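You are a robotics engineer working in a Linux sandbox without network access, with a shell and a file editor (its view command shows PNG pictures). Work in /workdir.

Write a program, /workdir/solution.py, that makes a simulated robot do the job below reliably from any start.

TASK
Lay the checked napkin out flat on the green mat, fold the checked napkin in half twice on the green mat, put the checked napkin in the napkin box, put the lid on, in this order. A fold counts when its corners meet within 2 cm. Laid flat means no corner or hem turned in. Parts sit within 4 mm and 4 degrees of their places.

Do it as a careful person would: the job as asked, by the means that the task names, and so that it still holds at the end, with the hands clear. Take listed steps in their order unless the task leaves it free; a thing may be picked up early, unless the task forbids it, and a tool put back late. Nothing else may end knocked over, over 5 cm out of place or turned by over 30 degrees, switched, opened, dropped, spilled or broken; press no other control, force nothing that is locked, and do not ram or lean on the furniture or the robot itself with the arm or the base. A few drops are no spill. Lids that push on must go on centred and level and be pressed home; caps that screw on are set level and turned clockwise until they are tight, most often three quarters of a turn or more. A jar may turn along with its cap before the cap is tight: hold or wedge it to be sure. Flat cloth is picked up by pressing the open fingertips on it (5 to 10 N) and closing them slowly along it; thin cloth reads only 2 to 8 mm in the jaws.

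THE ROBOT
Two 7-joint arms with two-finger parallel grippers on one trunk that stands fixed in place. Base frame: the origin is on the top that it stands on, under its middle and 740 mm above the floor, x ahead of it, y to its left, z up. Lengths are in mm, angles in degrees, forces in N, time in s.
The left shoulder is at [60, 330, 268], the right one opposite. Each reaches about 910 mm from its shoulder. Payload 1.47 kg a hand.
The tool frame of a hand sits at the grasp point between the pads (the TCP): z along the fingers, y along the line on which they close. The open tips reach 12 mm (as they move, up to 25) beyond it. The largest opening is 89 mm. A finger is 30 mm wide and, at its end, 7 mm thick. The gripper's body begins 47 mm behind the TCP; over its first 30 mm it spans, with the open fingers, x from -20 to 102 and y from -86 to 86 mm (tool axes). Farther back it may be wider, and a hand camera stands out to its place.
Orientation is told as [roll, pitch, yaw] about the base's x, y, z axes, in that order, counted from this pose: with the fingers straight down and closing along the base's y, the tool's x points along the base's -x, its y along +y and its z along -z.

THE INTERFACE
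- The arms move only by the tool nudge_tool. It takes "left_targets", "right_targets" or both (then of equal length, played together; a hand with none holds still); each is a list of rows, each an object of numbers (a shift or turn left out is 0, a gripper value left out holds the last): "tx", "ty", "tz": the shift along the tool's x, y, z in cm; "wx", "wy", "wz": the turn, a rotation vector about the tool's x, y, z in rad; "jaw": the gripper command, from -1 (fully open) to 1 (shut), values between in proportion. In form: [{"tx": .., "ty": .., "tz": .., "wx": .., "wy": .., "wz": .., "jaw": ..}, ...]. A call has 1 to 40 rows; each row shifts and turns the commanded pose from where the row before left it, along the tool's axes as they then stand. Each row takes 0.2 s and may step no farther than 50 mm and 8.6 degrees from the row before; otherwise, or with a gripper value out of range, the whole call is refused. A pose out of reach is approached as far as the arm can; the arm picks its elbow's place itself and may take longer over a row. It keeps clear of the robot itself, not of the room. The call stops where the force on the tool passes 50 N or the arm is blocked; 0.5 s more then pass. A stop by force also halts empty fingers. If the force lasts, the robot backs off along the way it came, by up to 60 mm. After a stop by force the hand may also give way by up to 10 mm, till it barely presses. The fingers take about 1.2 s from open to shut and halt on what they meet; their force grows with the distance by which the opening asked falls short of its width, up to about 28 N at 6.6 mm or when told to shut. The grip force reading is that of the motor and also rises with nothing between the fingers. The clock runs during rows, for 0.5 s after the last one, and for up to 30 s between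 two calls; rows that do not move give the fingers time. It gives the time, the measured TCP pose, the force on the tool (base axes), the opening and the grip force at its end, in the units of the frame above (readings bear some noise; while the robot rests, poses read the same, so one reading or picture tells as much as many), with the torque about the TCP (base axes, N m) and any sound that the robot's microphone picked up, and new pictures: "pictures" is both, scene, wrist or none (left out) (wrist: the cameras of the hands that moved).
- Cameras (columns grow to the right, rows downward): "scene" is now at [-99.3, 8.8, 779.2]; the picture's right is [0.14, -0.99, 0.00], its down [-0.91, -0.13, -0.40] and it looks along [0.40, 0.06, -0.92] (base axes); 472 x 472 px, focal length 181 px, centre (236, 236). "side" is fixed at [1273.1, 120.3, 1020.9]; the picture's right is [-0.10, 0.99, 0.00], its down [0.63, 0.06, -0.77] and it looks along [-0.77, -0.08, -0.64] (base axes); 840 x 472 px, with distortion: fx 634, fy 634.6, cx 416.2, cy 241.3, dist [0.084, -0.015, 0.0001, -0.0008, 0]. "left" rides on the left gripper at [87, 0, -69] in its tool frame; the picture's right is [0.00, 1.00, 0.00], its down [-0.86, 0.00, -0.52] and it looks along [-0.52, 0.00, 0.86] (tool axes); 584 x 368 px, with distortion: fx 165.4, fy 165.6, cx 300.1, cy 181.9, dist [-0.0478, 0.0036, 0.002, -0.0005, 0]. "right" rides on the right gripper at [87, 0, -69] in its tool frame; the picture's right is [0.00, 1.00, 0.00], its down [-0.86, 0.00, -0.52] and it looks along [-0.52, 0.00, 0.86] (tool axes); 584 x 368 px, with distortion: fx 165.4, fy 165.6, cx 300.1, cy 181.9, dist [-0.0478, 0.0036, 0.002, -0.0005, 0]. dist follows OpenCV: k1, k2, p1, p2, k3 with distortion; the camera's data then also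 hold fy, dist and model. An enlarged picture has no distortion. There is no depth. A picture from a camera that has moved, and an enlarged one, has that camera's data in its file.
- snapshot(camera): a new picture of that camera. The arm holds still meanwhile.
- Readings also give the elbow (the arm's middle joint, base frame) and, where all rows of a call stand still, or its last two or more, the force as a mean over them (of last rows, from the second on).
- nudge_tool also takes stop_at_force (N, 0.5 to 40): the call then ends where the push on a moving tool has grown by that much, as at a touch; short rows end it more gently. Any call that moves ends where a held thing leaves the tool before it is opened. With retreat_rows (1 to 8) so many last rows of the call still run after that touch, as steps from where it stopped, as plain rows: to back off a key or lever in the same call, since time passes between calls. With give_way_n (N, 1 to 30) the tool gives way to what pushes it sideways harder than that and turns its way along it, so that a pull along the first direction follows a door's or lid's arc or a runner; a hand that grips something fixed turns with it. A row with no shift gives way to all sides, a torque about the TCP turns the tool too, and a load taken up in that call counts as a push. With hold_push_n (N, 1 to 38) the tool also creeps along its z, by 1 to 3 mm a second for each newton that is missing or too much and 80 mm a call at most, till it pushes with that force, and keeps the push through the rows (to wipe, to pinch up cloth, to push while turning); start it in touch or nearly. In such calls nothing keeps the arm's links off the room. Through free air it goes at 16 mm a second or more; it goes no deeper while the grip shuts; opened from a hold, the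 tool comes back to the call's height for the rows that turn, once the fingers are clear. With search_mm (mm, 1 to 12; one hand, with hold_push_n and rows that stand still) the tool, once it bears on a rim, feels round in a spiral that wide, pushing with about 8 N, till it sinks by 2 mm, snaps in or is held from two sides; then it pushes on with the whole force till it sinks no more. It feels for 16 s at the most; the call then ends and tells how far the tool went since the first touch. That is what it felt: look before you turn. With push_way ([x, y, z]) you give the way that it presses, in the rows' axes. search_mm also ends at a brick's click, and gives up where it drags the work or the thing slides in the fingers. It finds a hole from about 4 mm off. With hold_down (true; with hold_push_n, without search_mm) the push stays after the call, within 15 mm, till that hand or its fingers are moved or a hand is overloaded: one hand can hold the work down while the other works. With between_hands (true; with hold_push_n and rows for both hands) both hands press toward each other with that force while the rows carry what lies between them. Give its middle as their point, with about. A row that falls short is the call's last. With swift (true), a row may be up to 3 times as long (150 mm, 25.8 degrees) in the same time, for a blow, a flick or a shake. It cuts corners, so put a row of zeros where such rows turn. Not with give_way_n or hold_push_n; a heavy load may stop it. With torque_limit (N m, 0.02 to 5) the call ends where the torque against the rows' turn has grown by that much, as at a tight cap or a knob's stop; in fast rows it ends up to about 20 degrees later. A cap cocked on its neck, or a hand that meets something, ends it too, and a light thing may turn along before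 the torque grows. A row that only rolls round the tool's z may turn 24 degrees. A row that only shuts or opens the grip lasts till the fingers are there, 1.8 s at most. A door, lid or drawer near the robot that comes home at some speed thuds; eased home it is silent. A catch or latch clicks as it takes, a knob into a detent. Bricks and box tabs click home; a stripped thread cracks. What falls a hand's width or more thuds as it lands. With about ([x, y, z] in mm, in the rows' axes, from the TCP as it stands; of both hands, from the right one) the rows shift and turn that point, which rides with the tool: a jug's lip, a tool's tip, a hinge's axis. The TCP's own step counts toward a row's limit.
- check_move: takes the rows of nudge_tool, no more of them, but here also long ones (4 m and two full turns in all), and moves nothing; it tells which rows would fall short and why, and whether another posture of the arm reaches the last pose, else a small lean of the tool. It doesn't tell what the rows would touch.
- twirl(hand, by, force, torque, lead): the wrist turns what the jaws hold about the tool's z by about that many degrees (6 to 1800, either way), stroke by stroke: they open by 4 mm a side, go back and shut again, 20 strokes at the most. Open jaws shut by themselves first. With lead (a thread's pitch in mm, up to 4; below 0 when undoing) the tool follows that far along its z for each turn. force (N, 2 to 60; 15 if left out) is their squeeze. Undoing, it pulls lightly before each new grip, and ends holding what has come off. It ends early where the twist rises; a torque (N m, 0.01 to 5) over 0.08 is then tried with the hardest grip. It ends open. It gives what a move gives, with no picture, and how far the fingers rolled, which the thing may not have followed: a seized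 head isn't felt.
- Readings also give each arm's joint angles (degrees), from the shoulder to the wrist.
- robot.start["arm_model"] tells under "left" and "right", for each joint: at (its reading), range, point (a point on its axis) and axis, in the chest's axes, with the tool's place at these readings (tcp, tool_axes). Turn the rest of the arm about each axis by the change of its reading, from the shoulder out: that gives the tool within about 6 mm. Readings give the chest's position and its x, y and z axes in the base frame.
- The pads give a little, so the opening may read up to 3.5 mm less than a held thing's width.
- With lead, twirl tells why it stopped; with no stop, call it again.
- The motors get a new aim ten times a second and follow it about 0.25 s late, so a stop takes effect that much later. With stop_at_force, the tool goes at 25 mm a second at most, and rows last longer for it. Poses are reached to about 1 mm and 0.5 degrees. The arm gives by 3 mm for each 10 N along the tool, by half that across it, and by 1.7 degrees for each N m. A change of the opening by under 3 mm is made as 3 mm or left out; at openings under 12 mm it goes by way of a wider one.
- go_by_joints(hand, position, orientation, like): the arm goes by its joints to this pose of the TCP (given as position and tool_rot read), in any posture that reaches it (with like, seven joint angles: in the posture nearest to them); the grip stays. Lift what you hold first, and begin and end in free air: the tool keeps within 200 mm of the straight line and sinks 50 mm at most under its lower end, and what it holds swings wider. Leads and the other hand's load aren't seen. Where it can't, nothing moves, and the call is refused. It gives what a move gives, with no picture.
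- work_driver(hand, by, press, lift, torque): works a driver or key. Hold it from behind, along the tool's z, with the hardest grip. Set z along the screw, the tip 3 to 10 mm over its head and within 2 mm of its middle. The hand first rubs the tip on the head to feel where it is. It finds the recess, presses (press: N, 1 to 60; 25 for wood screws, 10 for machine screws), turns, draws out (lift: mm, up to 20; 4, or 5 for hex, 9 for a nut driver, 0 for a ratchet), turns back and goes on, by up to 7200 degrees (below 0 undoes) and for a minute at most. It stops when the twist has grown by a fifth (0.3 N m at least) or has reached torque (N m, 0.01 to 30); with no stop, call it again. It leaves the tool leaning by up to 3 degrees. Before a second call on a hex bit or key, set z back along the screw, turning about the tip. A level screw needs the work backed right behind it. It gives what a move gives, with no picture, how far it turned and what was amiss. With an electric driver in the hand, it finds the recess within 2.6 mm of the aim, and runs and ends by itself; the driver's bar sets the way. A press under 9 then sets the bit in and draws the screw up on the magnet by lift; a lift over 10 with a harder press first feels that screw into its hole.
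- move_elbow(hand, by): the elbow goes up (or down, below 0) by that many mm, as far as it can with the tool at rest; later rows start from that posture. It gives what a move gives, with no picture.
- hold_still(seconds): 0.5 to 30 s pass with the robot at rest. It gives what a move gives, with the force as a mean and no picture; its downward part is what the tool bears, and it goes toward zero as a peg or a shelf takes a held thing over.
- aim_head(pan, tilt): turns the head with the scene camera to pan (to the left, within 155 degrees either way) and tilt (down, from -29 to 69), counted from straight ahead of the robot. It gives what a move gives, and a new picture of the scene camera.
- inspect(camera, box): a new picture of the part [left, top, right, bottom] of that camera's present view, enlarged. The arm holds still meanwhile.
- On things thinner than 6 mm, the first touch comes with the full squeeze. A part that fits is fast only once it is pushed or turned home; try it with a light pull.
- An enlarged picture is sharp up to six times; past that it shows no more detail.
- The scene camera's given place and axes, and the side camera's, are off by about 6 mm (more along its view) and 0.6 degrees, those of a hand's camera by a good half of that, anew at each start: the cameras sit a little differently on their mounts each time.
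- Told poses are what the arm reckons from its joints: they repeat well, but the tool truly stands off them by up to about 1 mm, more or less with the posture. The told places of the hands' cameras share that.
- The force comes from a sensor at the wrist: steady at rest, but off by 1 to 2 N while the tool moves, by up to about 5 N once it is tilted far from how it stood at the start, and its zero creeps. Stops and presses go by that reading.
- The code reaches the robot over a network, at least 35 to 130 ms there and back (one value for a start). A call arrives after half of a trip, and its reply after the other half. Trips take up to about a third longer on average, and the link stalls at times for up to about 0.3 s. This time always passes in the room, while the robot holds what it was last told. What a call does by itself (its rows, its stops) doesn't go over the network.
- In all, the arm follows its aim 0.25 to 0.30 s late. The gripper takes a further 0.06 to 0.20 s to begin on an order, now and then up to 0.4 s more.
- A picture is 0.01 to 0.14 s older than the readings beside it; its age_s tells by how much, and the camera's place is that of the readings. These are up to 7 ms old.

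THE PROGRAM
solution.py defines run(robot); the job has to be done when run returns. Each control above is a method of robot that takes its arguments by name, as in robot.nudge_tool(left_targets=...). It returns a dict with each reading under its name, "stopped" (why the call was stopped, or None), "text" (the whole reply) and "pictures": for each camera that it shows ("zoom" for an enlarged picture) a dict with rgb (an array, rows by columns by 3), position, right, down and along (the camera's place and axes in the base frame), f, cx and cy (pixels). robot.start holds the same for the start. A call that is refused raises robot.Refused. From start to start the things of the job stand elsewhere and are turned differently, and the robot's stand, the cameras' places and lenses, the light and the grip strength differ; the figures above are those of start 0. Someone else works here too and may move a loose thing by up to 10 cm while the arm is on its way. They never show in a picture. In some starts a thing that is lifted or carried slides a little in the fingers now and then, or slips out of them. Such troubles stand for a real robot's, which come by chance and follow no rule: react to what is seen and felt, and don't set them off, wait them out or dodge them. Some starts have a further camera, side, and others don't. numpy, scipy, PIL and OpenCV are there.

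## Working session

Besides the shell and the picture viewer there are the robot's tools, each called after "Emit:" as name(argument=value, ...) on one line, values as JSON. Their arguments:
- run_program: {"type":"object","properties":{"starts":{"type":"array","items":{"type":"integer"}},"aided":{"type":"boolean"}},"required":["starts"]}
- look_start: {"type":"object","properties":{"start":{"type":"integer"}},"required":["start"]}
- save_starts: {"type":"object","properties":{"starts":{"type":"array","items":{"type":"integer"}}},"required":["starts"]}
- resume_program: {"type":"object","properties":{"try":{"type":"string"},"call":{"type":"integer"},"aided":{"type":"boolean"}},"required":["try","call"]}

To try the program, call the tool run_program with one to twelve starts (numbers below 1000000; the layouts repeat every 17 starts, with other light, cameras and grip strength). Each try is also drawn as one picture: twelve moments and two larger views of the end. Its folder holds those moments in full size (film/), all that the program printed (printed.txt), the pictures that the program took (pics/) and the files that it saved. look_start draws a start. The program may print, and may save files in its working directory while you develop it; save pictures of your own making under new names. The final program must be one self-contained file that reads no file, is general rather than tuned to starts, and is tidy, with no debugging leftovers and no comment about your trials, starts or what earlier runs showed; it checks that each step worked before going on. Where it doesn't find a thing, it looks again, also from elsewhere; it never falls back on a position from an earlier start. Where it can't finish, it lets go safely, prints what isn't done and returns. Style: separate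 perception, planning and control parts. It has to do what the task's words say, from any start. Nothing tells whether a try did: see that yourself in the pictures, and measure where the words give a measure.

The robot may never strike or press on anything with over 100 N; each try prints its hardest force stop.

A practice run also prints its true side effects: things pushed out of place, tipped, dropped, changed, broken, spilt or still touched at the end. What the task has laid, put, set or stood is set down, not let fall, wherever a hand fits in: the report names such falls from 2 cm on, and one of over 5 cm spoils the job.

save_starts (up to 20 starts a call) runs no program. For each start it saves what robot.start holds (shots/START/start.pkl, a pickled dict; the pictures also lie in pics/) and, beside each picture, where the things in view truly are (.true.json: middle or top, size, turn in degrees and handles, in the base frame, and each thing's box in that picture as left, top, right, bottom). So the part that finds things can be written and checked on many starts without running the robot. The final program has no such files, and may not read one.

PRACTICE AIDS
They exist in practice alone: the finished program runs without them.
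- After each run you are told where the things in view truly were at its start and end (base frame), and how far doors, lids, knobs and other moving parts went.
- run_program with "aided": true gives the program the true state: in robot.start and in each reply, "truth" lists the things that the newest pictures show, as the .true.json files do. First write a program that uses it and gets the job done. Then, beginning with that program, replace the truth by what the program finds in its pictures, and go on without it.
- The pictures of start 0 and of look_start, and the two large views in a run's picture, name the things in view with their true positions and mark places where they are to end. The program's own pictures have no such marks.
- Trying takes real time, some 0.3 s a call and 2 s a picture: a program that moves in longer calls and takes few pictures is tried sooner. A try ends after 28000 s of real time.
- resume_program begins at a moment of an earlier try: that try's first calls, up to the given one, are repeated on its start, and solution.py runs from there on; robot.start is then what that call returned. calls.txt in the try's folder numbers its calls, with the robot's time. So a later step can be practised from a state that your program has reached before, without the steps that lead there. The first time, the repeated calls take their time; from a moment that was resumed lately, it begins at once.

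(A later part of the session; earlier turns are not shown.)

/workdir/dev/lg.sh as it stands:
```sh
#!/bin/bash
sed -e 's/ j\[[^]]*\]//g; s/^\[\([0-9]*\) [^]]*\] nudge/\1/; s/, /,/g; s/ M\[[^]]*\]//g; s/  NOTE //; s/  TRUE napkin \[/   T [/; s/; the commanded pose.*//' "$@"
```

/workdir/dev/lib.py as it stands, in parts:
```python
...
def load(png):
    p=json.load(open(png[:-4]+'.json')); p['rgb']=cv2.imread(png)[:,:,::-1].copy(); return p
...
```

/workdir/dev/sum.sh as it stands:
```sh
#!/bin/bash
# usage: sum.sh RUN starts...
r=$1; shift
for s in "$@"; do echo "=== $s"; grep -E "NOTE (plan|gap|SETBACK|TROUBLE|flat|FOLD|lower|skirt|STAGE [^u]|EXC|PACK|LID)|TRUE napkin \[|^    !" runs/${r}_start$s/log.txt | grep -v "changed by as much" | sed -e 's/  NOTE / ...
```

View /workdir/v/m.png

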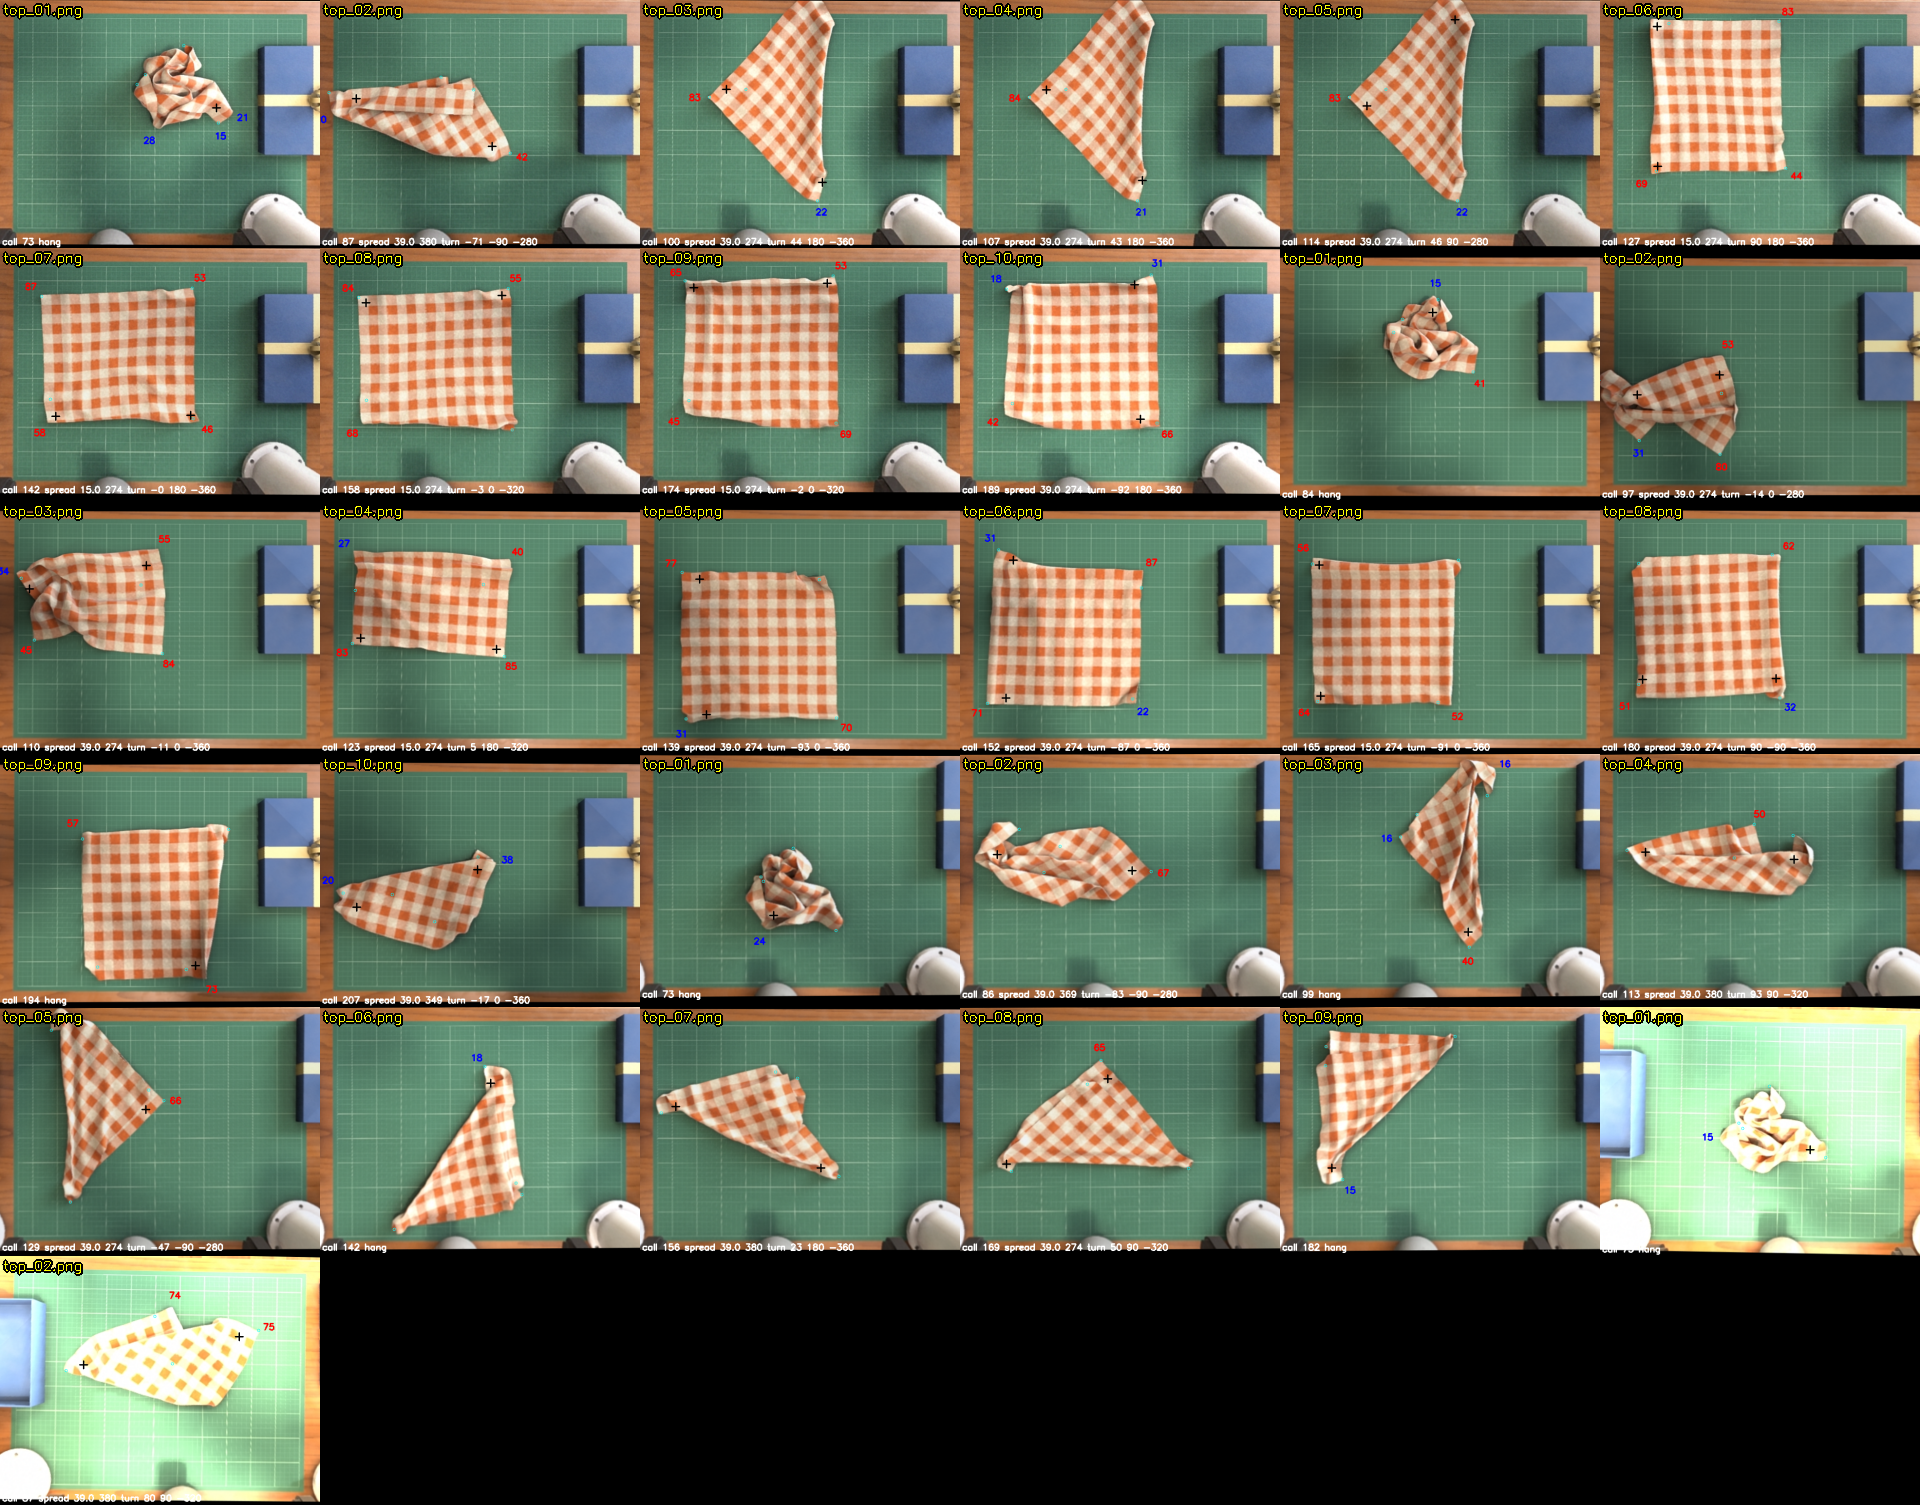

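View /workdir/v/m2.png

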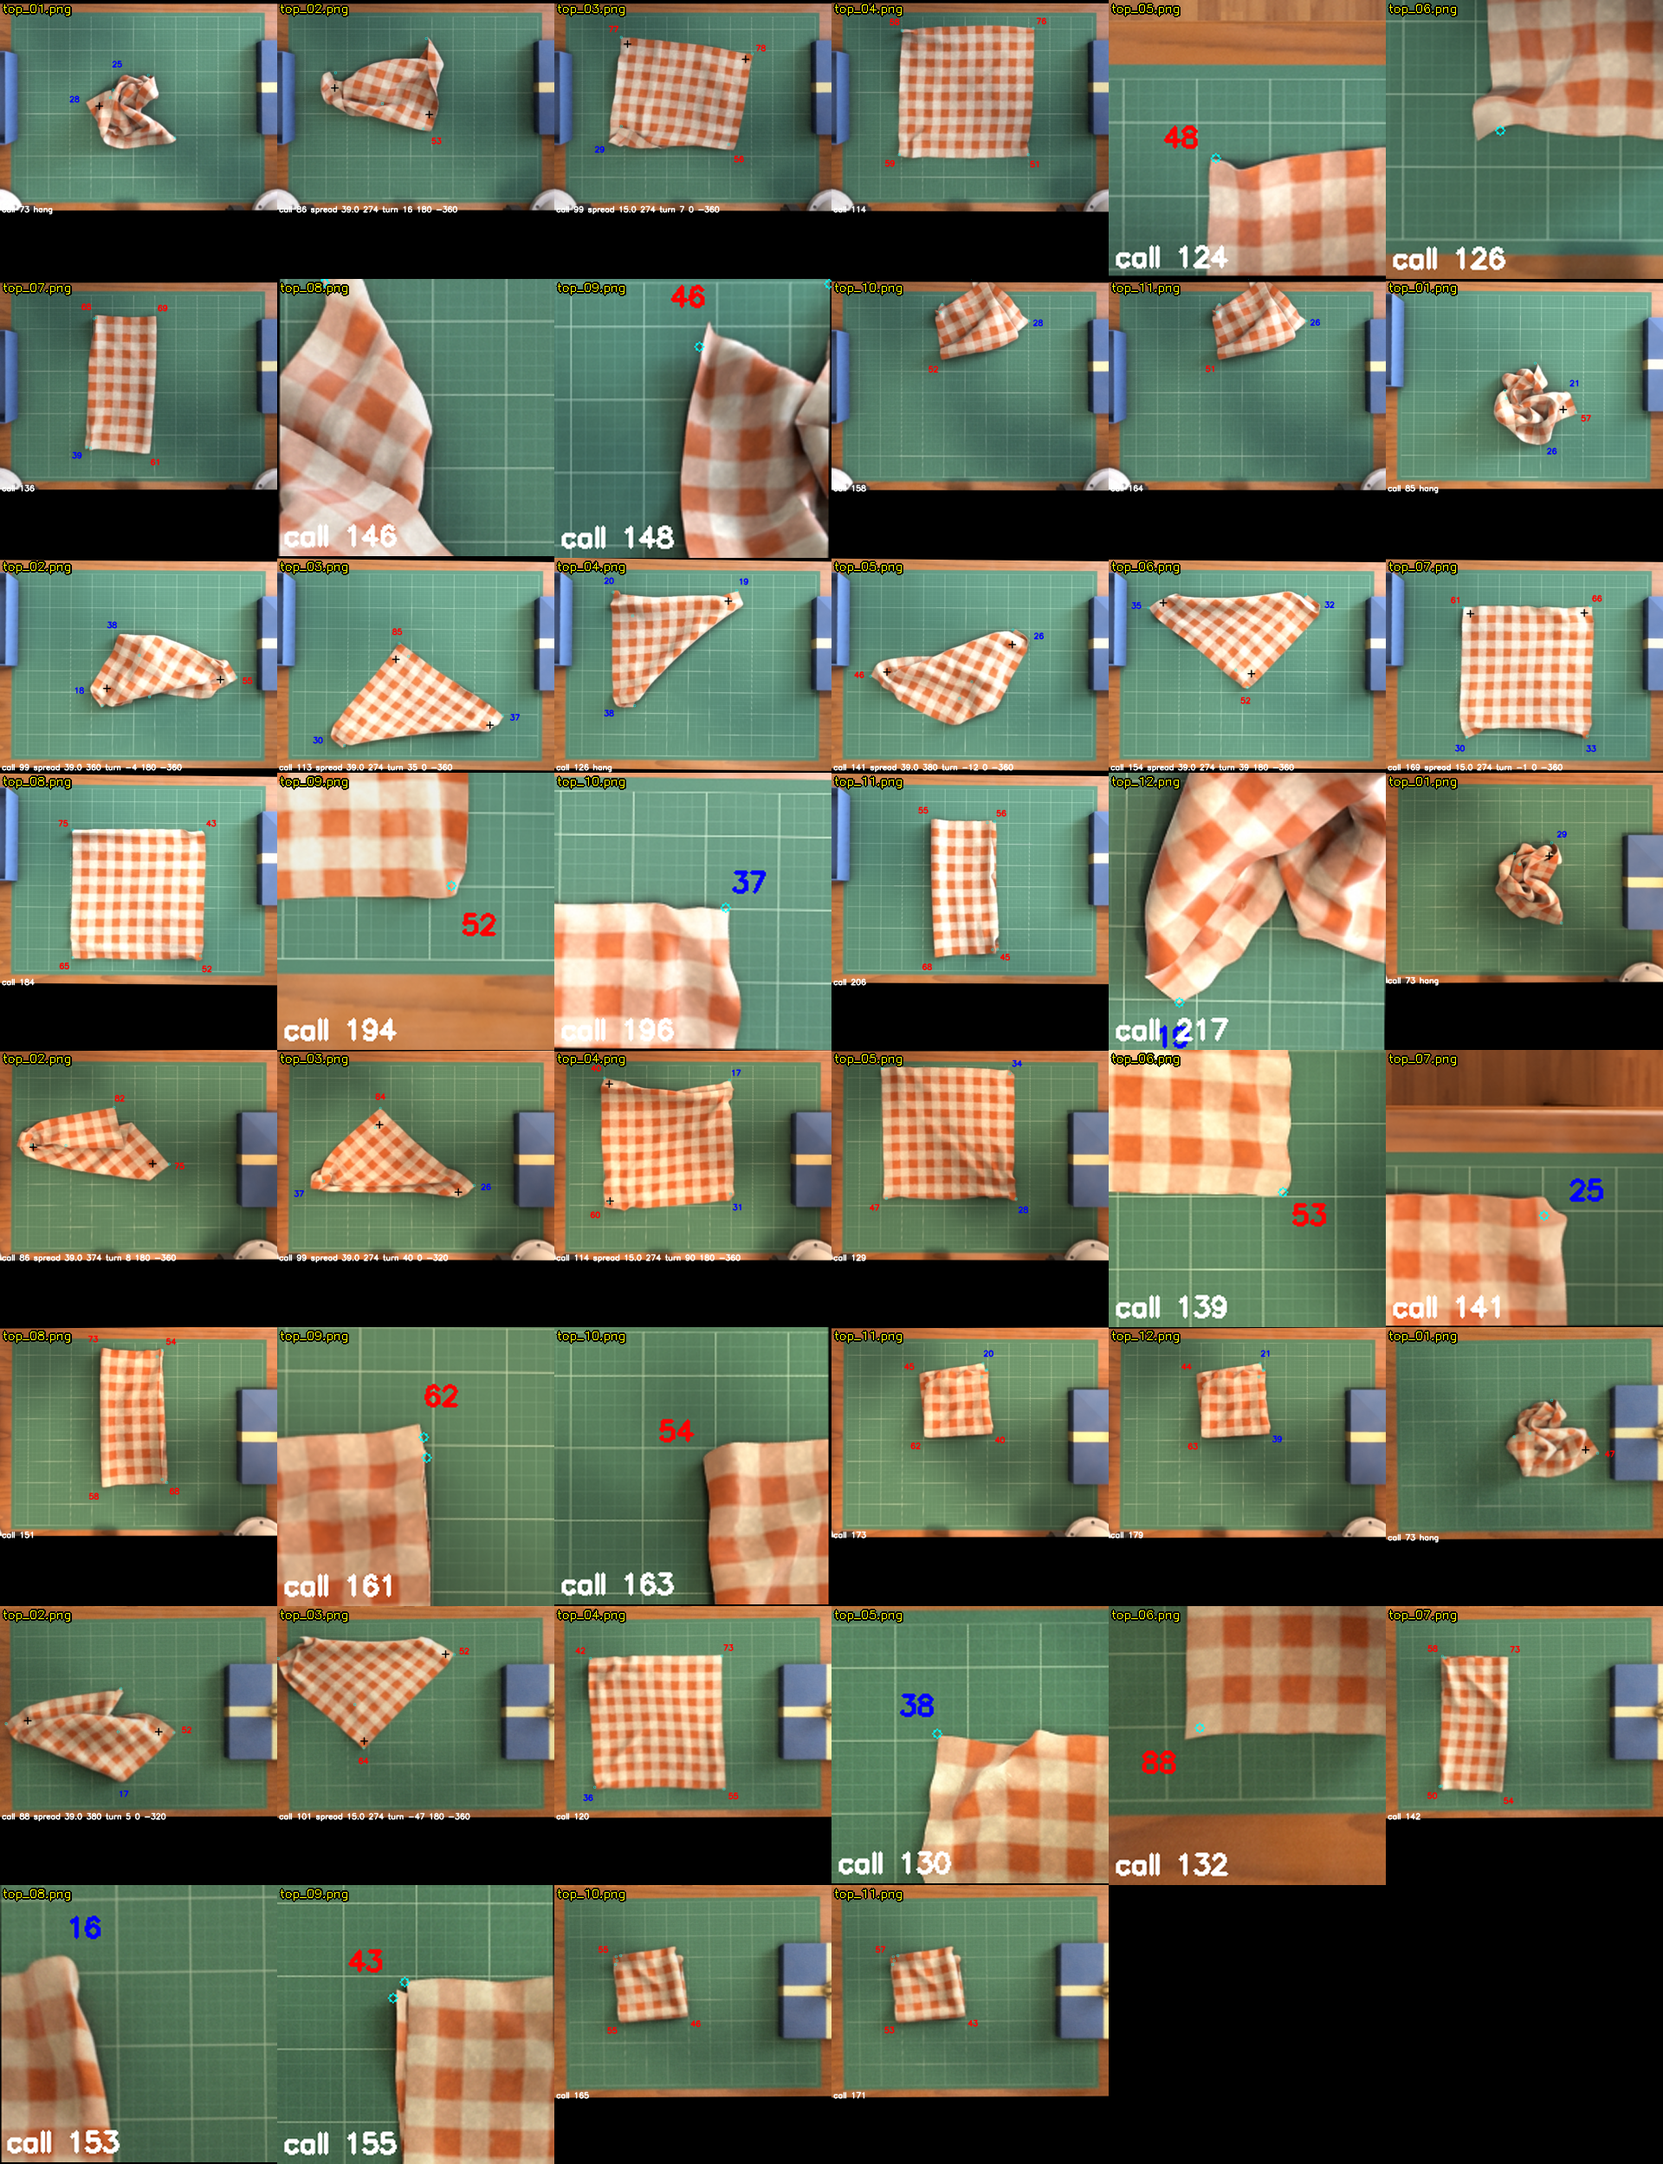

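```bash
cd /workdir && cat runs/02[0-6]_start*/log.txt | grep -oE " o[0-9]+\.[0-9] g[0-9]+" | awk '{o=substr($1,2)+0; if(o<12) print $1,$2}' | sort | uniq -c | sort -k1nr | head -30; dev/sum.sh 022 15 0 | cut -c1-170
```

```text
    105 o2.0 g28
     83 o2.0 g25
     56 o1.9 g28
     50 o1.6 g28
     48 o1.7 g28
     34 o1.9 g27
     32 o0.0 g23
     32 o2.0 g9
     30 o0.0 g22
     27 o2.3 g4
     25 o1.6 g25
     24 o2.4 g28
     21 o2.0 g10
     19 o2.3 g3
     18 o1.7 g27
     18 o2.1 g28
     17 o2.3 g5
     15 o2.0 g11
     14 o0.0 g0
     14 o0.0 g20
     13 o2.4 g3
     12 o0.0 g21
     12 o2.3 g6
     12 o2.4 g4
     12 o3.2 g28
     11 o2.4 g10
     11 o3.2 g4
     10 o1.6 g8
     10 o1.9 g10
     10 o2.0 g24
=== 15
   T [[619,-196,7],[552,-105,1],[579,-123,8],[471,-268,2]] open 0.21 top 64.0 d [113,33,181,165,83,182]
flat? [168.1 196.5 152.  105.3] stray 19.8 short 31.5 skew 81.6 area 148.0
plan hang
   T [[453,131,6],[330,48,1],[302,-118,1],[427,-121,1]] open 0.35 top 47.0 d [148,168,125,253,291,195]
flat? [265.2 211.8 276.5  63.6] stray 40.0 short 30.5 skew 49.3 area 189.6
plan spread 39.0 274 turn -14 0 -280
gap 173.5 -> 182.6
   T [[567,85,4],[440,58,2],[412,-205,1],[553,-161,1]] open 0.5 top 42.0 d [130,264,148,246,329,246]
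flat? [273.6 224.9 294.5 158.6] stray 21.6 short 21.6 skew 38.6 area 230.5
plan spread 39.0 274 turn -11 0 -360
gap 244.4 -> 280.7
   T [[542,56,1],[433,62,3],[406,-250,1],[554,-207,8]] open 0.61 top 24.0 d [109,313,154,263,335,295]
flat? [207.1 319.5 194.1 314.8] stray 5.9 short 6.3 skew 4.4 area 253.1
plan spread 15.0 274 turn 5 180 -320
gap 280.5 -> 282.2
   T [[593,41,2],[301,35,1],[307,-277,3],[580,-244,27]] open 0.89 top 27.0 d [292,312,276,286,428,395]
   T [[593,41,2],[301,35,1],[307,-277,3],[580,-245,26]] open 0.89 top 26.0 d [292,312,276,287,428,396]
   T [[579,42,2],[278,34,1],[280,-275,1],[564,-240,31]] open 0.93 top 31.0 d [301,309,288,284,436,397]
flat? [321.5 298.  314.6 304.7] stray 14.3 short 18.2 skew 9.3 area 309.6
plan spread 39.0 274 turn -93 0 -360
gap 278.4 -> 282.3
   T [[547,-244,1],[625,49,2],[310,72,1],[319,-226,26]] open 0.87 top 26.0 d [303,316,299,230,395,412]
flat? [276.8 306.2 300.  316. ] stray 19.2 short 11.2 skew 5.9 area 300.8
plan spread 39.0 274 turn -87 0 -360
gap 283.5 -> 281.7
   T [[312,-196,1],[604,-238,1],[596,62,1],[314,51,7]] open 0.83 top 17.0 d [295,300,282,247,384,409]
flat? [289.3 298.4 296.  283.6] stray 11.1 short 5.9 skew 0.3 area 293.7
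plan spread 15.0 274 turn -91 0 -360
gap 269.0 -> 265.2
   T [[339,48,1],[311,-242,1],[587,-226,2],[586,48,1]] open 0.84 top 16.0 d [291,276,274,247,370,400]
   T [[339,48,1],[311,-242,1],[587,-226,2],[586,47,1]] open 0.84 top 16.0 d [291,276,273,247,370,399]
   T [[349,49,1],[321,-241,1],[615,-225,1],[597,49,1]] open 0.85 top 15.0 d [291,294,275,248,382,400]
flat? [300.5 290.5 300.1 291.6] stray 13.1 short 19.0 skew 6.3 area 296.7
plan spread 39.0 274 turn 90 -90 -360
gap 273.6 -> 279.6
   T [[283,-254,1],[571,-341,1],[551,-41,1],[288,-72,1]] open 0.82 top 24.0 d [301,301,265,182,342,390]
flat? [254.8 312.5 302.6 305.5] stray 15.0 short 21.7 skew 40.5 area 292.5
plan hang
   T [[440,81,3],[381,-107,8],[514,-196,1],[437,-20,1]] open 0.4 top 31.0 d [197,160,192,101,287,104]
flat? [195.4 173.  375.7 169. ] stray 24.7 short 40.2 skew 20.8 area 203.5
plan spread 39.0 349 turn -17 0 -360
gap 259.1 -> 296.9
TROUBLE the napkin would not lie flat
   T [[563,72,2],[411,-104,1],[528,-248,17],[418,-16,15]] open 0.44 top 29.0 d [233,186,257,170,322,89]
   T [[610,127,2],[383,109,1],[419,21,9],[442,157,13]] open 0.31 top 55.0 d [228,95,138,171,219,77]
STAGE box home call 236
   T [[610,127,2],[382,108,1],[411,9,14],[442,157,13]] open 0.33 top 53.0 d [229,104,151,171,232,78]
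skirt 21.9
skirt 21.7
skirt 21.4
=== 0
   T [[425,-151,1],[345,-53,2],[364,-71,24],[273,-226,24]] open 0.2 top 53.0 d [127,34,180,171,103,189]
   T [[425,-150,1],[345,-54,2],[365,-71,24],[266,-221,1]] open 0.21 top 53.0 d [125,34,181,174,102,185]
flat? [170.9 192.8 149.9 115.4] stray 24.4 short 35.9 skew 80.3 area 147.5
plan hang
   T [[360,-21,1],[204,-163,1],[334,-88,9],[328,209,1]] open 0.4 top 27.0 d [211,150,297,232,72,392]
flat? [212.6 277.9  70.6 392.7] stray 20.5 short 45.7 skew 112.5 area 202.7
plan spread 39.0 380 turn -71 -90 -280
gap 296.2 -> 353.0
   T [[319,85,13],[106,-137,1],[335,10,1],[538,-123,-8]] open 0.59 top 17.0 d [308,272,243,303,78,432]
flat? [234.8 288.1 378.2 339. ] stray 26.9 short 79.6 skew 286.5 area 243.8
plan spread 39.0 274 turn 44 180 -360
    ! right hand out of reach,approached as far as the arm can: row 2 (row 2: the arm would meet the robot's body; short by 23.0 mm and 0.0 degrees)
SETBACK the right hand fell short of its aim
flat? [232.4 290.5 377.6 340.3] stray 26.3 short 78.8 skew 286.5 area 243.8
plan spread 39.0 274 turn 43 180 -360
    ! right hand out of reach,approached as far as the arm can: row 2 (row 2: the arm would meet the robot's body; short by 21.0 mm and 0.0 degrees)
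SETBACK the right hand fell short of its aim
flat? [232.6 290.1 378.2 339.4] stray 26.9 short 79.0 skew 286.1 area 243.9
plan spread 39.0 274 turn 46 90 -280
gap 253.5 -> 268.3
   T [[167,112,1],[173,-154,1],[475,-140,6],[470,86,1]] open 0.81 top 17.0 d [266,302,226,304,398,382]
flat? [273.  310.2 266.5 312.7] stray 7.0 short 3.4 skew 3.2 area 290.4
plan spread 15.0 274 turn 90 180 -360
gap 287.1 -> 283.1
   T [[183,-168,3],[447,-168,1],[432,142,6],[218,121,1]] open 0.79 top 24.0 d [264,310,215,291,398,369]
   T [[182,-168,3],[446,-168,1],[432,142,6],[218,121,1]] open 0.79 top 24.0 d [264,310,215,291,398,368]
   T [[168,-169,1],[436,-167,1],[419,142,6],[208,124,1]] open 0.8 top 21.0 d [268,310,212,296,400,370]
flat? [307.4 274.7 316.9 259.6] stray 8.9 short 4.1 skew 0.5 area 289.7
plan spread 15.0 274 turn -0 180 -360
gap 276.8 -> 281.0
   T [[183,-169,1],[446,-164,1],[434,145,6],[223,133,1]] open 0.8 top 27.0 d [263,309,211,305,402,371]
   T [[145,-167,3],[435,-159,1],[417,148,6],[206,132,1]] open 0.84 top 23.0 d [290,308,212,305,416,370]
flat? [314.2 289.1 314.2 260.7] stray 8.2 short 3.0 skew 11.5 area 295.1
plan spread 15.0 274 turn -3 0 -320
gap 279.0 -> 280.4
   T [[141,-170,13],[433,-162,0],[423,127,12],[194,133,1]] open 0.88 top 20.0 d [292,289,229,308,410,380]
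   T [[159,-175,13],[461,-169,1],[451,135,6],[205,127,1]] open 0.91 top 19.0 d [302,304,246,306,426,391]
flat? [321.3 317.8 313.1 275.5] stray 9.8 short 11.9 skew 15.1 area 306.8
plan spread 15.0 274 turn -2 0 -320
gap 274.4 -> 272.5
   T [[144,-172,14],[434,-158,0],[407,132,2],[192,125,1]] open 0.88 top 18.0 d [291,291,215,301,402,372]
   T [[159,-177,14],[463,-165,1],[434,132,7],[199,120,1]] open 0.89 top 18.0 d [305,298,235,300,414,388]
flat? [321.5 306.3 300.3 293.7] stray 19.7 short 25.8 skew 10.0 area 304.9
plan spread 39.0 274 turn -92 180 -360
gap 276.1 -> 280.1
TROUBLE the napkin would not lie flat
   T [[167,133,9],[173,-141,1],[467,-173,11],[477,135,1]] open 0.91 top 21.0 d [274,296,308,310,429,411]
SETBACK the grip on the lid failed
   T [[166,133,8],[173,-142,1],[465,-163,17],[474,133,1]] open 0.91 top 20.0 d [275,293,297,308,421,408]
STAGE box home call 230
   T [[166,133,8],[173,-142,1],[465,-163,16],[474,133,1]] open 0.91 top 20.0 d [275,293,297,308,421,408]
   T [[166,133,8],[173,-142,1],[467,-164,14],[474,133,1]] open 0.91 top 20.0 d [275,295,297,308,423,408]
skirt 21.0
skirt 20.8
skirt 20.6
```

```bash
cd /workdir && for s in 14 9 7 3; do dev/sum.sh 022 $s | awk '/^===/{print} /flat\?/{buf=""} {buf=buf"\n"$0} END{print buf}' | cut -c1-150; done; python3 - <<'E'
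import json,glob,re
for s in range(17):
    fs=glob.glob(f'/workdir/shots/{s}/pics/*.true.json')
    T={}
    for f in fs:
        d=json.load(open(f)); d=d if isinstance(d,list) else d.get('things',d)
        for t in d: T[t['name']]=t
    print(s,{k:([round(x) for x in v['centre'][:2]],round(v.get('yaw',0))) for k,v in T.items() if 'centre' in v and 'shirt' not in k})
E
```

```text
=== 14

flat? [311.9 317.7 318.  311.4] stray 5.6 short 8.8 skew 19.9 area 315.3
   T [[544,-161,133],[240,-163,132],[246,40,9],[553,29,1]] open 0.64 top 145.0 d [304,237,307,232,380,390]
   T [[544,-161,132],[240,-163,132],[246,39,9],[553,29,1]] open 0.64 top 145.0 d [304,237,307,231,379,390]
lower left [552.5  27.5] planned [545.9   7. ]
lower right [239.8  49. ] planned [234.1   7. ]
   T [[548,17,3],[247,37,4],[246,48,5],[553,41,6]] open 0.48 top 17.0 d [302,11,307,25,304,306]
   T [[548,17,3],[246,36,4],[246,48,5],[553,41,6]] open 0.47 top 16.0 d [303,12,307,25,304,307]
   T [[548,38,3],[247,45,1],[246,49,1],[552,43,2]] open 0.48 top 14.0 d [301,4,306,6,302,305]
   T [[549,37,2],[247,45,2],[246,49,1],[553,43,1]] open 0.49 top 14.0 d [302,4,307,7,303,306]
FOLD1 [321.5 161.2 316.2 155.1] (4.657074594431847,6.114268363654367)
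STAGE folded once call 142
   T [[298,-6,141],[485,26,7],[496,18,1],[298,0,132]] open 0.32 top 153.0 d [232,15,238,11,244,226]
lower right [ 524.4 -100.5] planned [ 467.  -150.6]
   T [[298,-6,141],[485,26,7],[496,18,1],[298,1,132]] open 0.32 top 153.0 d [232,15,238,11,244,226]
lower left [497.8  24.6] planned [467.   10.6]
   T [[483,23,11],[492,29,1],[504,20,2],[482,30,2]] open 0.25 top 23.0 d [15,15,24,11,23,10]
   T [[501,31,14],[493,29,0],[505,20,2],[483,32,1]] open 0.26 top 21.0 d [16,15,25,22,17,10]
   T [[502,31,14],[493,29,1],[505,20,1],[484,32,1]] open 0.26 top 20.0 d [16,15,24,22,17,9]
FOLD2 [170.3 171.6 163.4 162.3] (13.565567368154682,11.168739261462349)
STAGE folded twice call 165
   T [[581,393,56],[558,377,48],[561,369,45],[572,389,59]] open 0.07 top 208.0 d [29,9,27,10,33,21]
   T [[569,390,56],[550,374,49],[553,366,45],[561,385,58]] open 0.06 top 208.0 d [26,9,24,10,31,18]
   T [[537,393,16],[541,382,5],[541,385,5],[534,394,5]] open 0.26 top 20.0 d [16,3,11,11,14,14]
STAGE packed call 187
   T [[549,83,15],[547,72,5],[549,74,5],[547,85,5]] open 0.26 top 20.0 d [15,3,11,10,13,13]
STAGE box home call 201
skirt 22.1
skirt 21.9
skirt 21.8
   T [[549,83,15],[548,72,5],[550,74,5],[548,86,5]] open 0.26 top 20.0 d [15,3,12,10,13,14]
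=== 9

flat? [309.6 306.6 316.5 315.1] stray 6.7 short 9.9 skew 9.7 area 312.9
   T [[519,92,132],[496,-91,1],[202,-102,1],[211,94,133]] open 0.63 top 145.0 d [226,294,236,308,394,365]
   T [[518,92,132],[496,-91,1],[202,-102,1],[212,94,133]] open 0.63 top 145.0 d [226,294,237,306,393,364]
lower left [ 199.2 -107.6] planned [205.2 -77. ]
   T [[518,92,132],[496,-91,1],[202,-102,1],[212,93,133]] open 0.63 top 145.0 d [226,294,236,306,393,363]
lower right [ 507.4 -102.3] planned [514.8 -77. ]
   T [[512,-91,3],[497,-92,1],[200,-115,1],[206,-95,3]] open 0.48 top 17.0 d [15,298,21,306,313,291]
   T [[511,-105,1],[497,-92,0],[200,-115,1],[206,-100,2]] open 0.48 top 16.0 d [19,298,16,305,311,291]
   T [[512,-105,1],[497,-92,1],[200,-115,1],[207,-104,2]] open 0.48 top 16.0 d [20,298,13,305,312,290]
FOLD1 [161.3 315.3 150.3 325.2] (4.142510229064703,4.11808859331706)
STAGE folded once call 151
   T [[268,-83,136],[268,-69,132],[457,-82,8],[444,-86,4]] open 0.31 top 148.0 d [15,226,14,220,228,218]
   T [[268,-83,136],[268,-69,132],[457,-83,8],[443,-86,4]] open 0.31 top 148.0 d [15,226,15,219,228,217]
lower right [464.5 -83.9] planned [437.  -77.5]
   T [[268,-83,136],[268,-69,132],[457,-82,9],[443,-86,5]] open 0.31 top 148.0 d [15,226,15,219,228,217]
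   T [[268,-83,136],[268,-69,132],[457,-82,8],[443,-86,4]] open 0.31 top 147.0 d [15,226,15,219,228,217]
lower left [451.6  70.3] planned [437.   77.5]
   T [[451,-90,7],[449,-76,2],[480,-81,4],[463,-87,1]] open 0.26 top 25.0 d [15,31,18,14,31,18]
   T [[451,-89,6],[449,-76,2],[480,-81,4],[463,-87,1]] open 0.26 top 25.0 d [14,31,18,13,30,18]
   T [[467,-87,1],[451,-76,2],[481,-80,2],[464,-87,0]] open 0.26 top 24.0 d [19,30,18,3,16,17]
   T [[466,-88,2],[449,-76,5],[481,-79,5],[464,-86,3]] open 0.26 top 23.0 d [21,32,18,3,18,18]
FOLD2 [164.2 171.4 162.8 158.1] (5.596749589822708,6.835870354256154)
STAGE folded twice call 173
   T [[484,311,57],[418,361,28],[408,334,5],[434,334,49]] open 0.11 top 208.0 d [88,37,51,56,95,38]
   T [[488,312,57],[418,361,28],[408,333,5],[434,334,49]] open 0.11 top 208.0 d [90,38,51,59,98,38]
   T [[427,317,25],[418,362,10],[415,326,9],[401,346,5]] open 0.21 top 75.0 d [48,36,25,44,22,24]
STAGE packed call 195
   T [[408,37,25],[409,82,10],[398,47,9],[388,71,5]] open 0.21 top 75.0 d [47,37,26,44,21,24]
STAGE box home call 209
   T [[416,56,22],[417,90,8],[417,53,13],[390,73,6]] open 0.22 top 54.0 d [37,37,34,35,10,32]
skirt 21.9
skirt 21.6
skirt 21.1
   T [[417,57,21],[417,91,8],[417,53,13],[390,73,6]] open 0.22 top 40.0 d [36,38,34,35,9,33]
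=== 7

flat? [309.2 316.2 307.9 314.8] stray 5.7 short 8.7 skew 7.1 area 312.5
   T [[249,-57,1],[243,140,132],[546,139,134],[550,-55,1]] open 0.64 top 145.0 d [237,303,235,301,380,387]
   T [[249,-57,1],[243,139,133],[546,139,134],[550,-55,1]] open 0.64 top 145.0 d [236,303,235,301,380,386]
lower right [239.7 -64.6] planned [231.9 -32. ]
lower left [548.1 -53.9] planned [548.1 -32. ]
   T [[250,-67,1],[247,-51,5],[550,-40,3],[552,-60,1]] open 0.48 top 17.0 d [17,303,20,302,301,305]
   T [[250,-68,1],[248,-54,5],[550,-43,2],[552,-61,1]] open 0.48 top 15.0 d [15,302,18,302,301,304]
   T [[250,-67,1],[249,-55,6],[550,-43,3],[552,-60,1]] open 0.48 top 17.0 d [13,301,17,302,301,303]
FOLD1 [155.4 314.3 157.6 324.8] (3.5463281458170117,5.5363218990129965)
STAGE folded once call 206
   T [[456,-32,45],[484,-77,143],[279,-24,12],[250,123,2]] open 0.37 top 143.0 d [111,249,150,261,180,339]
   T [[456,-32,46],[484,-77,143],[279,-24,12],[250,123,2]] open 0.37 top 143.0 d [111,249,150,262,180,339]
lower left None planned [313.   77.5]
TROUBLE a lower corner is not to be seen
   T [[460,-36,5],[455,-73,1],[280,-21,13],[251,124,7]] open 0.41 top 32.0 d [38,183,148,263,181,284]
   T [[441,-11,6],[435,-50,1],[277,39,13],[255,150,9]] open 0.38 top 32.0 d [40,182,113,246,172,269]
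STAGE box home call 236
   T [[441,-11,5],[435,-50,1],[276,37,13],[255,150,9]] open 0.38 top 32.0 d [40,182,115,246,172,269]
skirt 21.1
skirt 20.7
skirt 20.2
=== 3

flat? [314.2 319.9 310.  312.4] stray 6.0 short 8.3 skew 20.2 area 314.0
   T [[484,-93,133],[174,-93,134],[176,93,18],[476,98,2]] open 0.64 top 145.0 d [310,219,300,232,378,381]
   T [[483,-93,133],[174,-93,134],[176,93,18],[476,98,2]] open 0.64 top 145.0 d [309,219,300,232,377,381]
lower right [467.7 102.1] planned [490.  77.]
lower left [179.7 113.9] planned [170.  77.]
   T [[477,89,4],[167,102,3],[171,118,11],[475,103,1]] open 0.48 top 15.0 d [310,18,305,14,307,308]
   T [[478,96,1],[169,111,2],[171,122,8],[475,103,1]] open 0.49 top 14.0 d [309,13,305,8,308,306]
   T [[478,98,2],[169,112,3],[171,121,9],[475,103,1]] open 0.49 top 16.0 d [309,11,305,6,308,306]
FOLD1 [325.7 157.  315.8 158.4] (4.9780545741047435,5.91244933187058)
STAGE folded once call 136
   T [[267,64,129],[486,72,17],[529,-16,7],[331,-113,13]] open 0.39 top 141.0 d [246,98,221,221,300,241]
   T [[267,64,129],[486,72,17],[529,-16,7],[330,-113,13]] open 0.39 top 141.0 d [246,98,221,221,300,242]
lower right [557.4 -27.9] planned [437.  -77.5]
lower left [499.8  67.5] planned [437.   77.5]
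   T [[482,68,1],[510,66,4],[571,-5,10],[470,-141,1]] open 0.26 top 42.0 d [28,94,170,209,115,211]
   T [[482,68,1],[510,66,4],[570,-5,10],[470,-140,1]] open 0.26 top 42.0 d [28,93,168,208,115,210]
   T [[482,70,1],[510,64,5],[574,-5,4],[470,-141,1]] open 0.27 top 41.0 d [29,94,171,211,119,209]
   T [[491,69,4],[509,64,9],[572,-5,6],[470,-142,1]] open 0.27 top 40.0 d [19,93,171,212,110,210]
FOLD2 [236.8 156.6 164.5 134.7] (25.767223967481026,39.96579131499667)
STAGE folded twice call 158
   T [[464,423,66],[458,425,32],[465,293,1],[539,348,1]] open 0.15 top 210.0 d [35,136,92,124,145,116]
   T [[463,423,66],[458,424,32],[465,293,1],[539,348,1]] open 0.15 top 209.0 d [34,135,92,125,145,115]
   T [[405,459,15],[434,432,5],[475,281,33],[468,350,1]] open 0.29 top 57.0 d [41,159,76,127,192,89]
   T [[406,458,15],[434,432,5],[475,281,33],[468,350,1]] open 0.29 top 57.0 d [39,159,76,125,191,89]
STAGE packed call 180
   T [[380,340,14],[417,326,5],[509,204,32],[474,265,1]] open 0.29 top 57.0 d [41,155,77,121,188,84]
SETBACK the box could not be measured
SETBACK the box could not be measured
SETBACK the box could not be measured
SETBACK the box could not be measured
SETBACK the box could not be measured
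EXCEPTION Traceback (most recent call last):
0 {'checked napkin': ([336, -126], 0), 'napkin box': ([253, 158], -163), 'bow lid': ([307, -322], -24)}
1 {'checked napkin': ([405, -17], 0), 'napkin box': ([404, 256], -71), 'bow lid': ([346, -241], 1)}
2 {'checked napkin': ([410, 13], 0), 'napkin box': ([456, 231], 88), 'bow lid': ([358, -209], 138)}
3 {'checked napkin': ([316, 19], 0), 'napkin box': ([345, 248], -158), 'bow lid': ([368, -260], -38)}
4 {'checked napkin': ([270, 39], 0), 'napkin box': ([288, 306], -10), 'bow lid': ([280, -213], -101)}
5 {'checked napkin': ([448, -49], 0), 'napkin box': ([398, 225], 141), 'bow lid': ([436, -314], -29)}
6 {'checked napkin': ([474, -90], 0), 'napkin box': ([416, 122], -102), 'bow lid': ([394, -446], 91)}
7 {'checked napkin': ([375, -5], 0), 'napkin box': ([516, 263], -10), 'bow lid': ([467, -303], 89)}
8 {'checked napkin': ([383, -50], 0), 'napkin box': ([309, 169], -151), 'bow lid': ([294, -331], 148)}
9 {'checked napkin': ([324, -57], 0), 'napkin box': ([337, 121], 168), 'bow lid': ([318, -288], 57)}
10 {'checked napkin': ([415, -133], 0), 'napkin box': ([378, 108], 133), 'bow lid': ([363, -360], 57)}
11 {'checked napkin': ([395, 33], 0), 'napkin box': ([398, 247], 42), 'bow lid': ([342, -184], -69)}
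12 {'checked napkin': ([239, -25], 0), 'napkin box': ([312, 223], 57), 'bow lid': ([390, -433], -173)}
13 {'checked napkin': ([353, -42], 0), 'napkin box': ([341, 155], -114), 'bow lid': ([458, -328], -79)}
14 {'checked napkin': ([410, -187], 0), 'napkin box': ([431, 63], -30), 'bow lid': ([411, -434], 27)}
15 {'checked napkin': ([538, -164], 0), 'napkin box': ([453, 89], 167), 'bow lid': ([510, -434], 98)}
16 {'checked napkin': ([456, -157], 0), 'napkin box': ([518, 37], -107), 'bow lid': ([442, -468], -145)}
```

```bash
cd /workdir && cat runs/0{20,21,22}_start*/log.txt | grep '^    !' | sed -e 's/[-0-9.]\+/N/g' | cut -c1-170 | sort | uniq -c | sort -k1nr | head -24; grep -B9 -A3 "grip on the lid failed" runs/022_start0/log.txt | dev/lg.sh | cut -c1-220
```

```text
     28     ! stopped in row N (left hand): the force on the tool changed by as much as was asked; the commanded pose now lies on the row's line, as far along as the tool got
     25     ! stopped in row N (right hand): the force on the tool changed by as much as was asked; the commanded pose now lies on the row's line, as far along as the tool got
     11     ! stopped in row N (right hand): the held thing left the tool; the commanded pose is now the measured one
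     10     ! stopped in row N (left hand): the held thing left the tool; the commanded pose is now the measured one
      9     ! left hand out of reach, approached as far as the arm can: row N (row N: the arm would meet the robot's body; short by N mm and N degrees)
      3     ! stopped in row N (left hand): the arm was blocked (arm near the robot's body); the commanded pose is now the measured one
      2     ! right hand out of reach, approached as far as the arm can: row N (row N: the arm would meet the robot's body; short by N mm and N degrees)
      2     ! stopped in row N (left hand): the force on the tool passed its limit at N N (the readings are from after the stop); the commanded pose is now the measured one
      1     ! left hand out of reach, approached as far as the arm can: row N (row N: the arm would meet the other arm; short by N mm and N degrees)
locate box True Block(centre=array([314.3,365.3]),yaw=np.float64(-0.22902907461284627),side=np.float64(200.03786349817477),top=40.0,foot=0.0)
205 5  l:[300.3 478.6 259.6] [   0.     0.1 -180. ] F[0.2,-0.1,0.1] o88.4 g0 r:[ 313.8 -406.1  230.2] [ -0.2   0.1 163.4] F[0.1,-0.1,0.1] o88.8 g0
[206 1477s c375.4] snaps  {'camera': 'right'}
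[207 1478s c375.4] inspe  {'camera': 'right','box': [191,14,384,213]}
locate lid True Block(centre=array([ 314.,-406.]),yaw=np.float64(89.98393652178383),side=np.float64(212.12269011665933),top=24.0,foot=0.0)
208 5  l:[300.3 479.7 260.4] [   0.     0.1 -179.9] F[0.1,0.0,-0.1] o71.6 g0 r:[ 313.8 -405.3  110.1] [  0.2   0.1 179.7] F[0.0,0.4,0.0] o71.9 g0
209 2  r:[ 314.2 -405.8   69.2] [  0.2   0.  179.7] F[0.4,0.0,0.0] o71.9 g0
210 5 {'stop_at_force': 8} r:[ 314.6 -406.1   49.2] [   0.1    0.1 -179.9] F[0.4,0.1,-0.1] o71.9 g0
211 1  r:[ 314.6 -406.3   49. ] [  -0.1    0.1 -179.9] F[0.2,0.1,0.0] o0.0 g23
SETBACK the grip on the lid failed
212 1  r:[ 314.6 -406.3   49. ] [  -0.1    0.1 -179.9] F[0.2,0.1,0.0] o24.1 g0
213 3  r:[ 314.  -406.   110.1] [   0.     0.2 -179.9] F[0.4,0.5,0.0] o24.1 g0
214 5  l:[300.2 480.7 260.4] [   0.     0.1 -179.9] F[-0.1,-0.3,0.1] o88.4 g0 r:[ 314.4 -405.6  229.8] [  0.    0.2 163.5] F[0.5,0.0,-0.1] o88.8 g0
```

```bash
cd /workdir && for f in runs/0{20,21,22}_start*/log.txt; do grep -B2 -A1 "held thing left" $f | dev/lg.sh | cut -c1-200 | sed "s|^|${f:5:11} |"; done | head -70
```

```text
020_start0/ SETBACK the fingers are empty
020_start0/ 103 21  l:[400.9 144.  154.4] [ 0.1  0.1 75.4] F[-0.3,0.0,0.2] o0.3 g0
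020_start0/     ! stopped in row 9 (left hand): the held thing left the tool
020_start0/ 104 3  r:[ 218.9 -109.3   37.5] [   0.     0.  -150.8] F[0.2,-0.5,-0.3] o2.0 g28
020_start0/ --
020_start0/ SETBACK the fingers are empty
020_start0/ 113 14  r:[ 245.6 -284.8  183. ] [  -0.3    0.1 -156.8] F[0.1,-0.3,-0.1] o0.0 g0
020_start0/     ! stopped in row 9 (right hand): the held thing left the tool
020_start0/ 114 2  l:[399.4  62.   37.7] [ 0.2 -0.1 42.9] F[0.0,-0.1,0.3] o1.7 g28
020_start14 SETBACK the fingers are empty
020_start14 78 12  r:[ 310.7 -362.1  198.8] [  -0.4   -0.3 -148.9] F[-0.1,-0.2,0.2] o0.0 g0
020_start14     ! stopped in row 9 (right hand): the held thing left the tool
020_start14 79 5  l:[404.7  19.4  38.8] [-0.2  0.1 75.7] F[0.5,0.2,-0.1] o2.4 g9
020_start14 --
020_start14 SETBACK the fingers are empty
020_start14 96 18  l:[353.2 280.1 189.3] [  0.3  -0.5 122.3] F[0.5,0.0,0.1] o0.0 g0
020_start14     ! stopped in row 12 (left hand): the held thing left the tool
020_start14 97 4  r:[ 299.5 -159.5   38.9] [   0.     0.3 -124.5] F[0.3,-0.1,0.5] o1.9 g27
020_start14 --
020_start14 SETBACK the fingers are empty
020_start14 144 13  r:[ 394.  -358.5  193.2] [  0.1  -0.4 148.5] F[0.0,0.0,0.0] o0.0 g22
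020_start14     ! stopped in row 9 (right hand): the held thing left the tool
020_start14 145 5  l:[403.2  18.7  38.6] [ -0.2   0.3 109.6] F[0.4,0.2,0.0] o2.4 g10
020_start14 --
020_start14 SETBACK the fingers are empty
020_start14 170 14  l:[446.2 266.5 163.5] [   0.3    0.1 -141.9] F[0.5,0.1,0.0] o0.0 g22
020_start14     ! stopped in row 8 (left hand): the held thing left the tool
020_start14 171 2  r:[410.5 -73.8  37.7] [   0.     0.4 -119.5] F[0.2,0.1,0.3] o1.9 g28
020_start14 --
020_start14 SETBACK the fingers are empty
020_start14 180 16  r:[ 441.5 -306.4  178.1] [  -0.1    0.2 -123.2] F[0.1,-0.1,-0.2] o0.5 g0
020_start14     ! stopped in row 10 (right hand): the held thing left the tool
020_start14 181 6  l:[480.1  19.3  38.3] [  0.2   0.1 106.1] F[0.5,0.1,0.1] o1.9 g28
020_start14 --
020_start14 SETBACK the fingers are empty
020_start14 198 15  r:[ 331.7 -444.1  235.5] [   0.     0.  -164.6] F[0.2,-0.1,0.0] o0.0 g22
020_start14     ! stopped in row 14 (right hand): the held thing left the tool
020_start14 199 3  l:[470.8  20.1  36.8] [-0.2  0.  93.9] F[0.4,0.3,0.0] o1.7 g27
020_start14 --
020_start14 SETBACK the fingers are empty
020_start14 208 17  l:[399.7 230.  176. ] [  0.3  -0.2 118.3] F[0.6,0.1,0.0] o0.0 g21
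020_start14     ! stopped in row 10 (left hand): the held thing left the tool
020_start14 209 6  r:[ 363.2 -159.7   37.5] [   0.2    0.1 -111.9] F[0.3,-0.6,0.5] o3.1 g8
020_start14 --
020_start14 SETBACK the fingers are empty
020_start14 232 12  r:[ 307.9 -335.3  181.7] [  -0.1    0.  -142.3] F[0.2,-0.1,0.5] o0.0 g22
020_start14     ! stopped in row 8 (right hand): the held thing left the tool
020_start14 233 5  l:[413.3  19.5  38.2] [ 0.  -0.1 72.2] F[0.5,0.1,0.0] o1.9 g27
020_start15 SETBACK the fingers are empty
020_start15 88 14  r:[ 462.1 -247.6  152.6] [ -0.1   0.  139.1] F[0.6,-0.1,-0.3] o0.0 g23
020_start15     ! stopped in row 7 (right hand): the held thing left the tool
020_start15 89 5  l:[400.5 -31.4  38.1] [  0.    0.  121.7] F[-0.4,-0.4,0.2] o2.0 g10
020_start15 --
020_start15 SETBACK the fingers are empty
020_start15 106 20  l:[455.  106.4 166.8] [  -0.2    0.2 -158.2] F[-0.4,-0.5,0.0] o0.0 g0
020_start15     ! stopped in row 10 (left hand): the held thing left the tool
020_start15 107 3  r:[ 382.7 -211.1   37.6] [  -0.2    0.  -144.8] F[0.0,-0.3,-0.1] o2.0 g28
020_start15 --
020_start15 SETBACK the fingers are empty
020_start15 186 11  r:[ 285.1 -389.7  204.5] [  -0.2   -0.1 -161.2] F[-0.2,-0.5,0.0] o0.0 g23
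020_start15     ! stopped in row 9 (right hand): the held thing left the tool
020_start15 187 2  l:[445.1 -31.5  38.5] [-0.3  0.2 50.8] F[-0.4,-0.4,0.1] o2.0 g8
020_start15 --
020_start15 SETBACK the fingers are empty
020_start15 196 17  l:[399.6 151.6 161.1] [  0.2   0.1 105.1] F[-0.5,-0.4,0.3] o0.4 g0
020_start15     ! stopped in row 8 (left hand): the held thing left the tool
020_start15 197 4  r:[ 339.5 -210.5   37.3] [   0.     0.  -114.1] F[-0.5,0.0,0.0] o2.0 g28
020_start15 --
020_start15 SETBACK the fingers are empty
020_start15 206 13  r:[ 311.5 -398.9  212.8] [  -0.1    0.  -155. ] F[0.2,0.1,0.0] o0.4 g0
```

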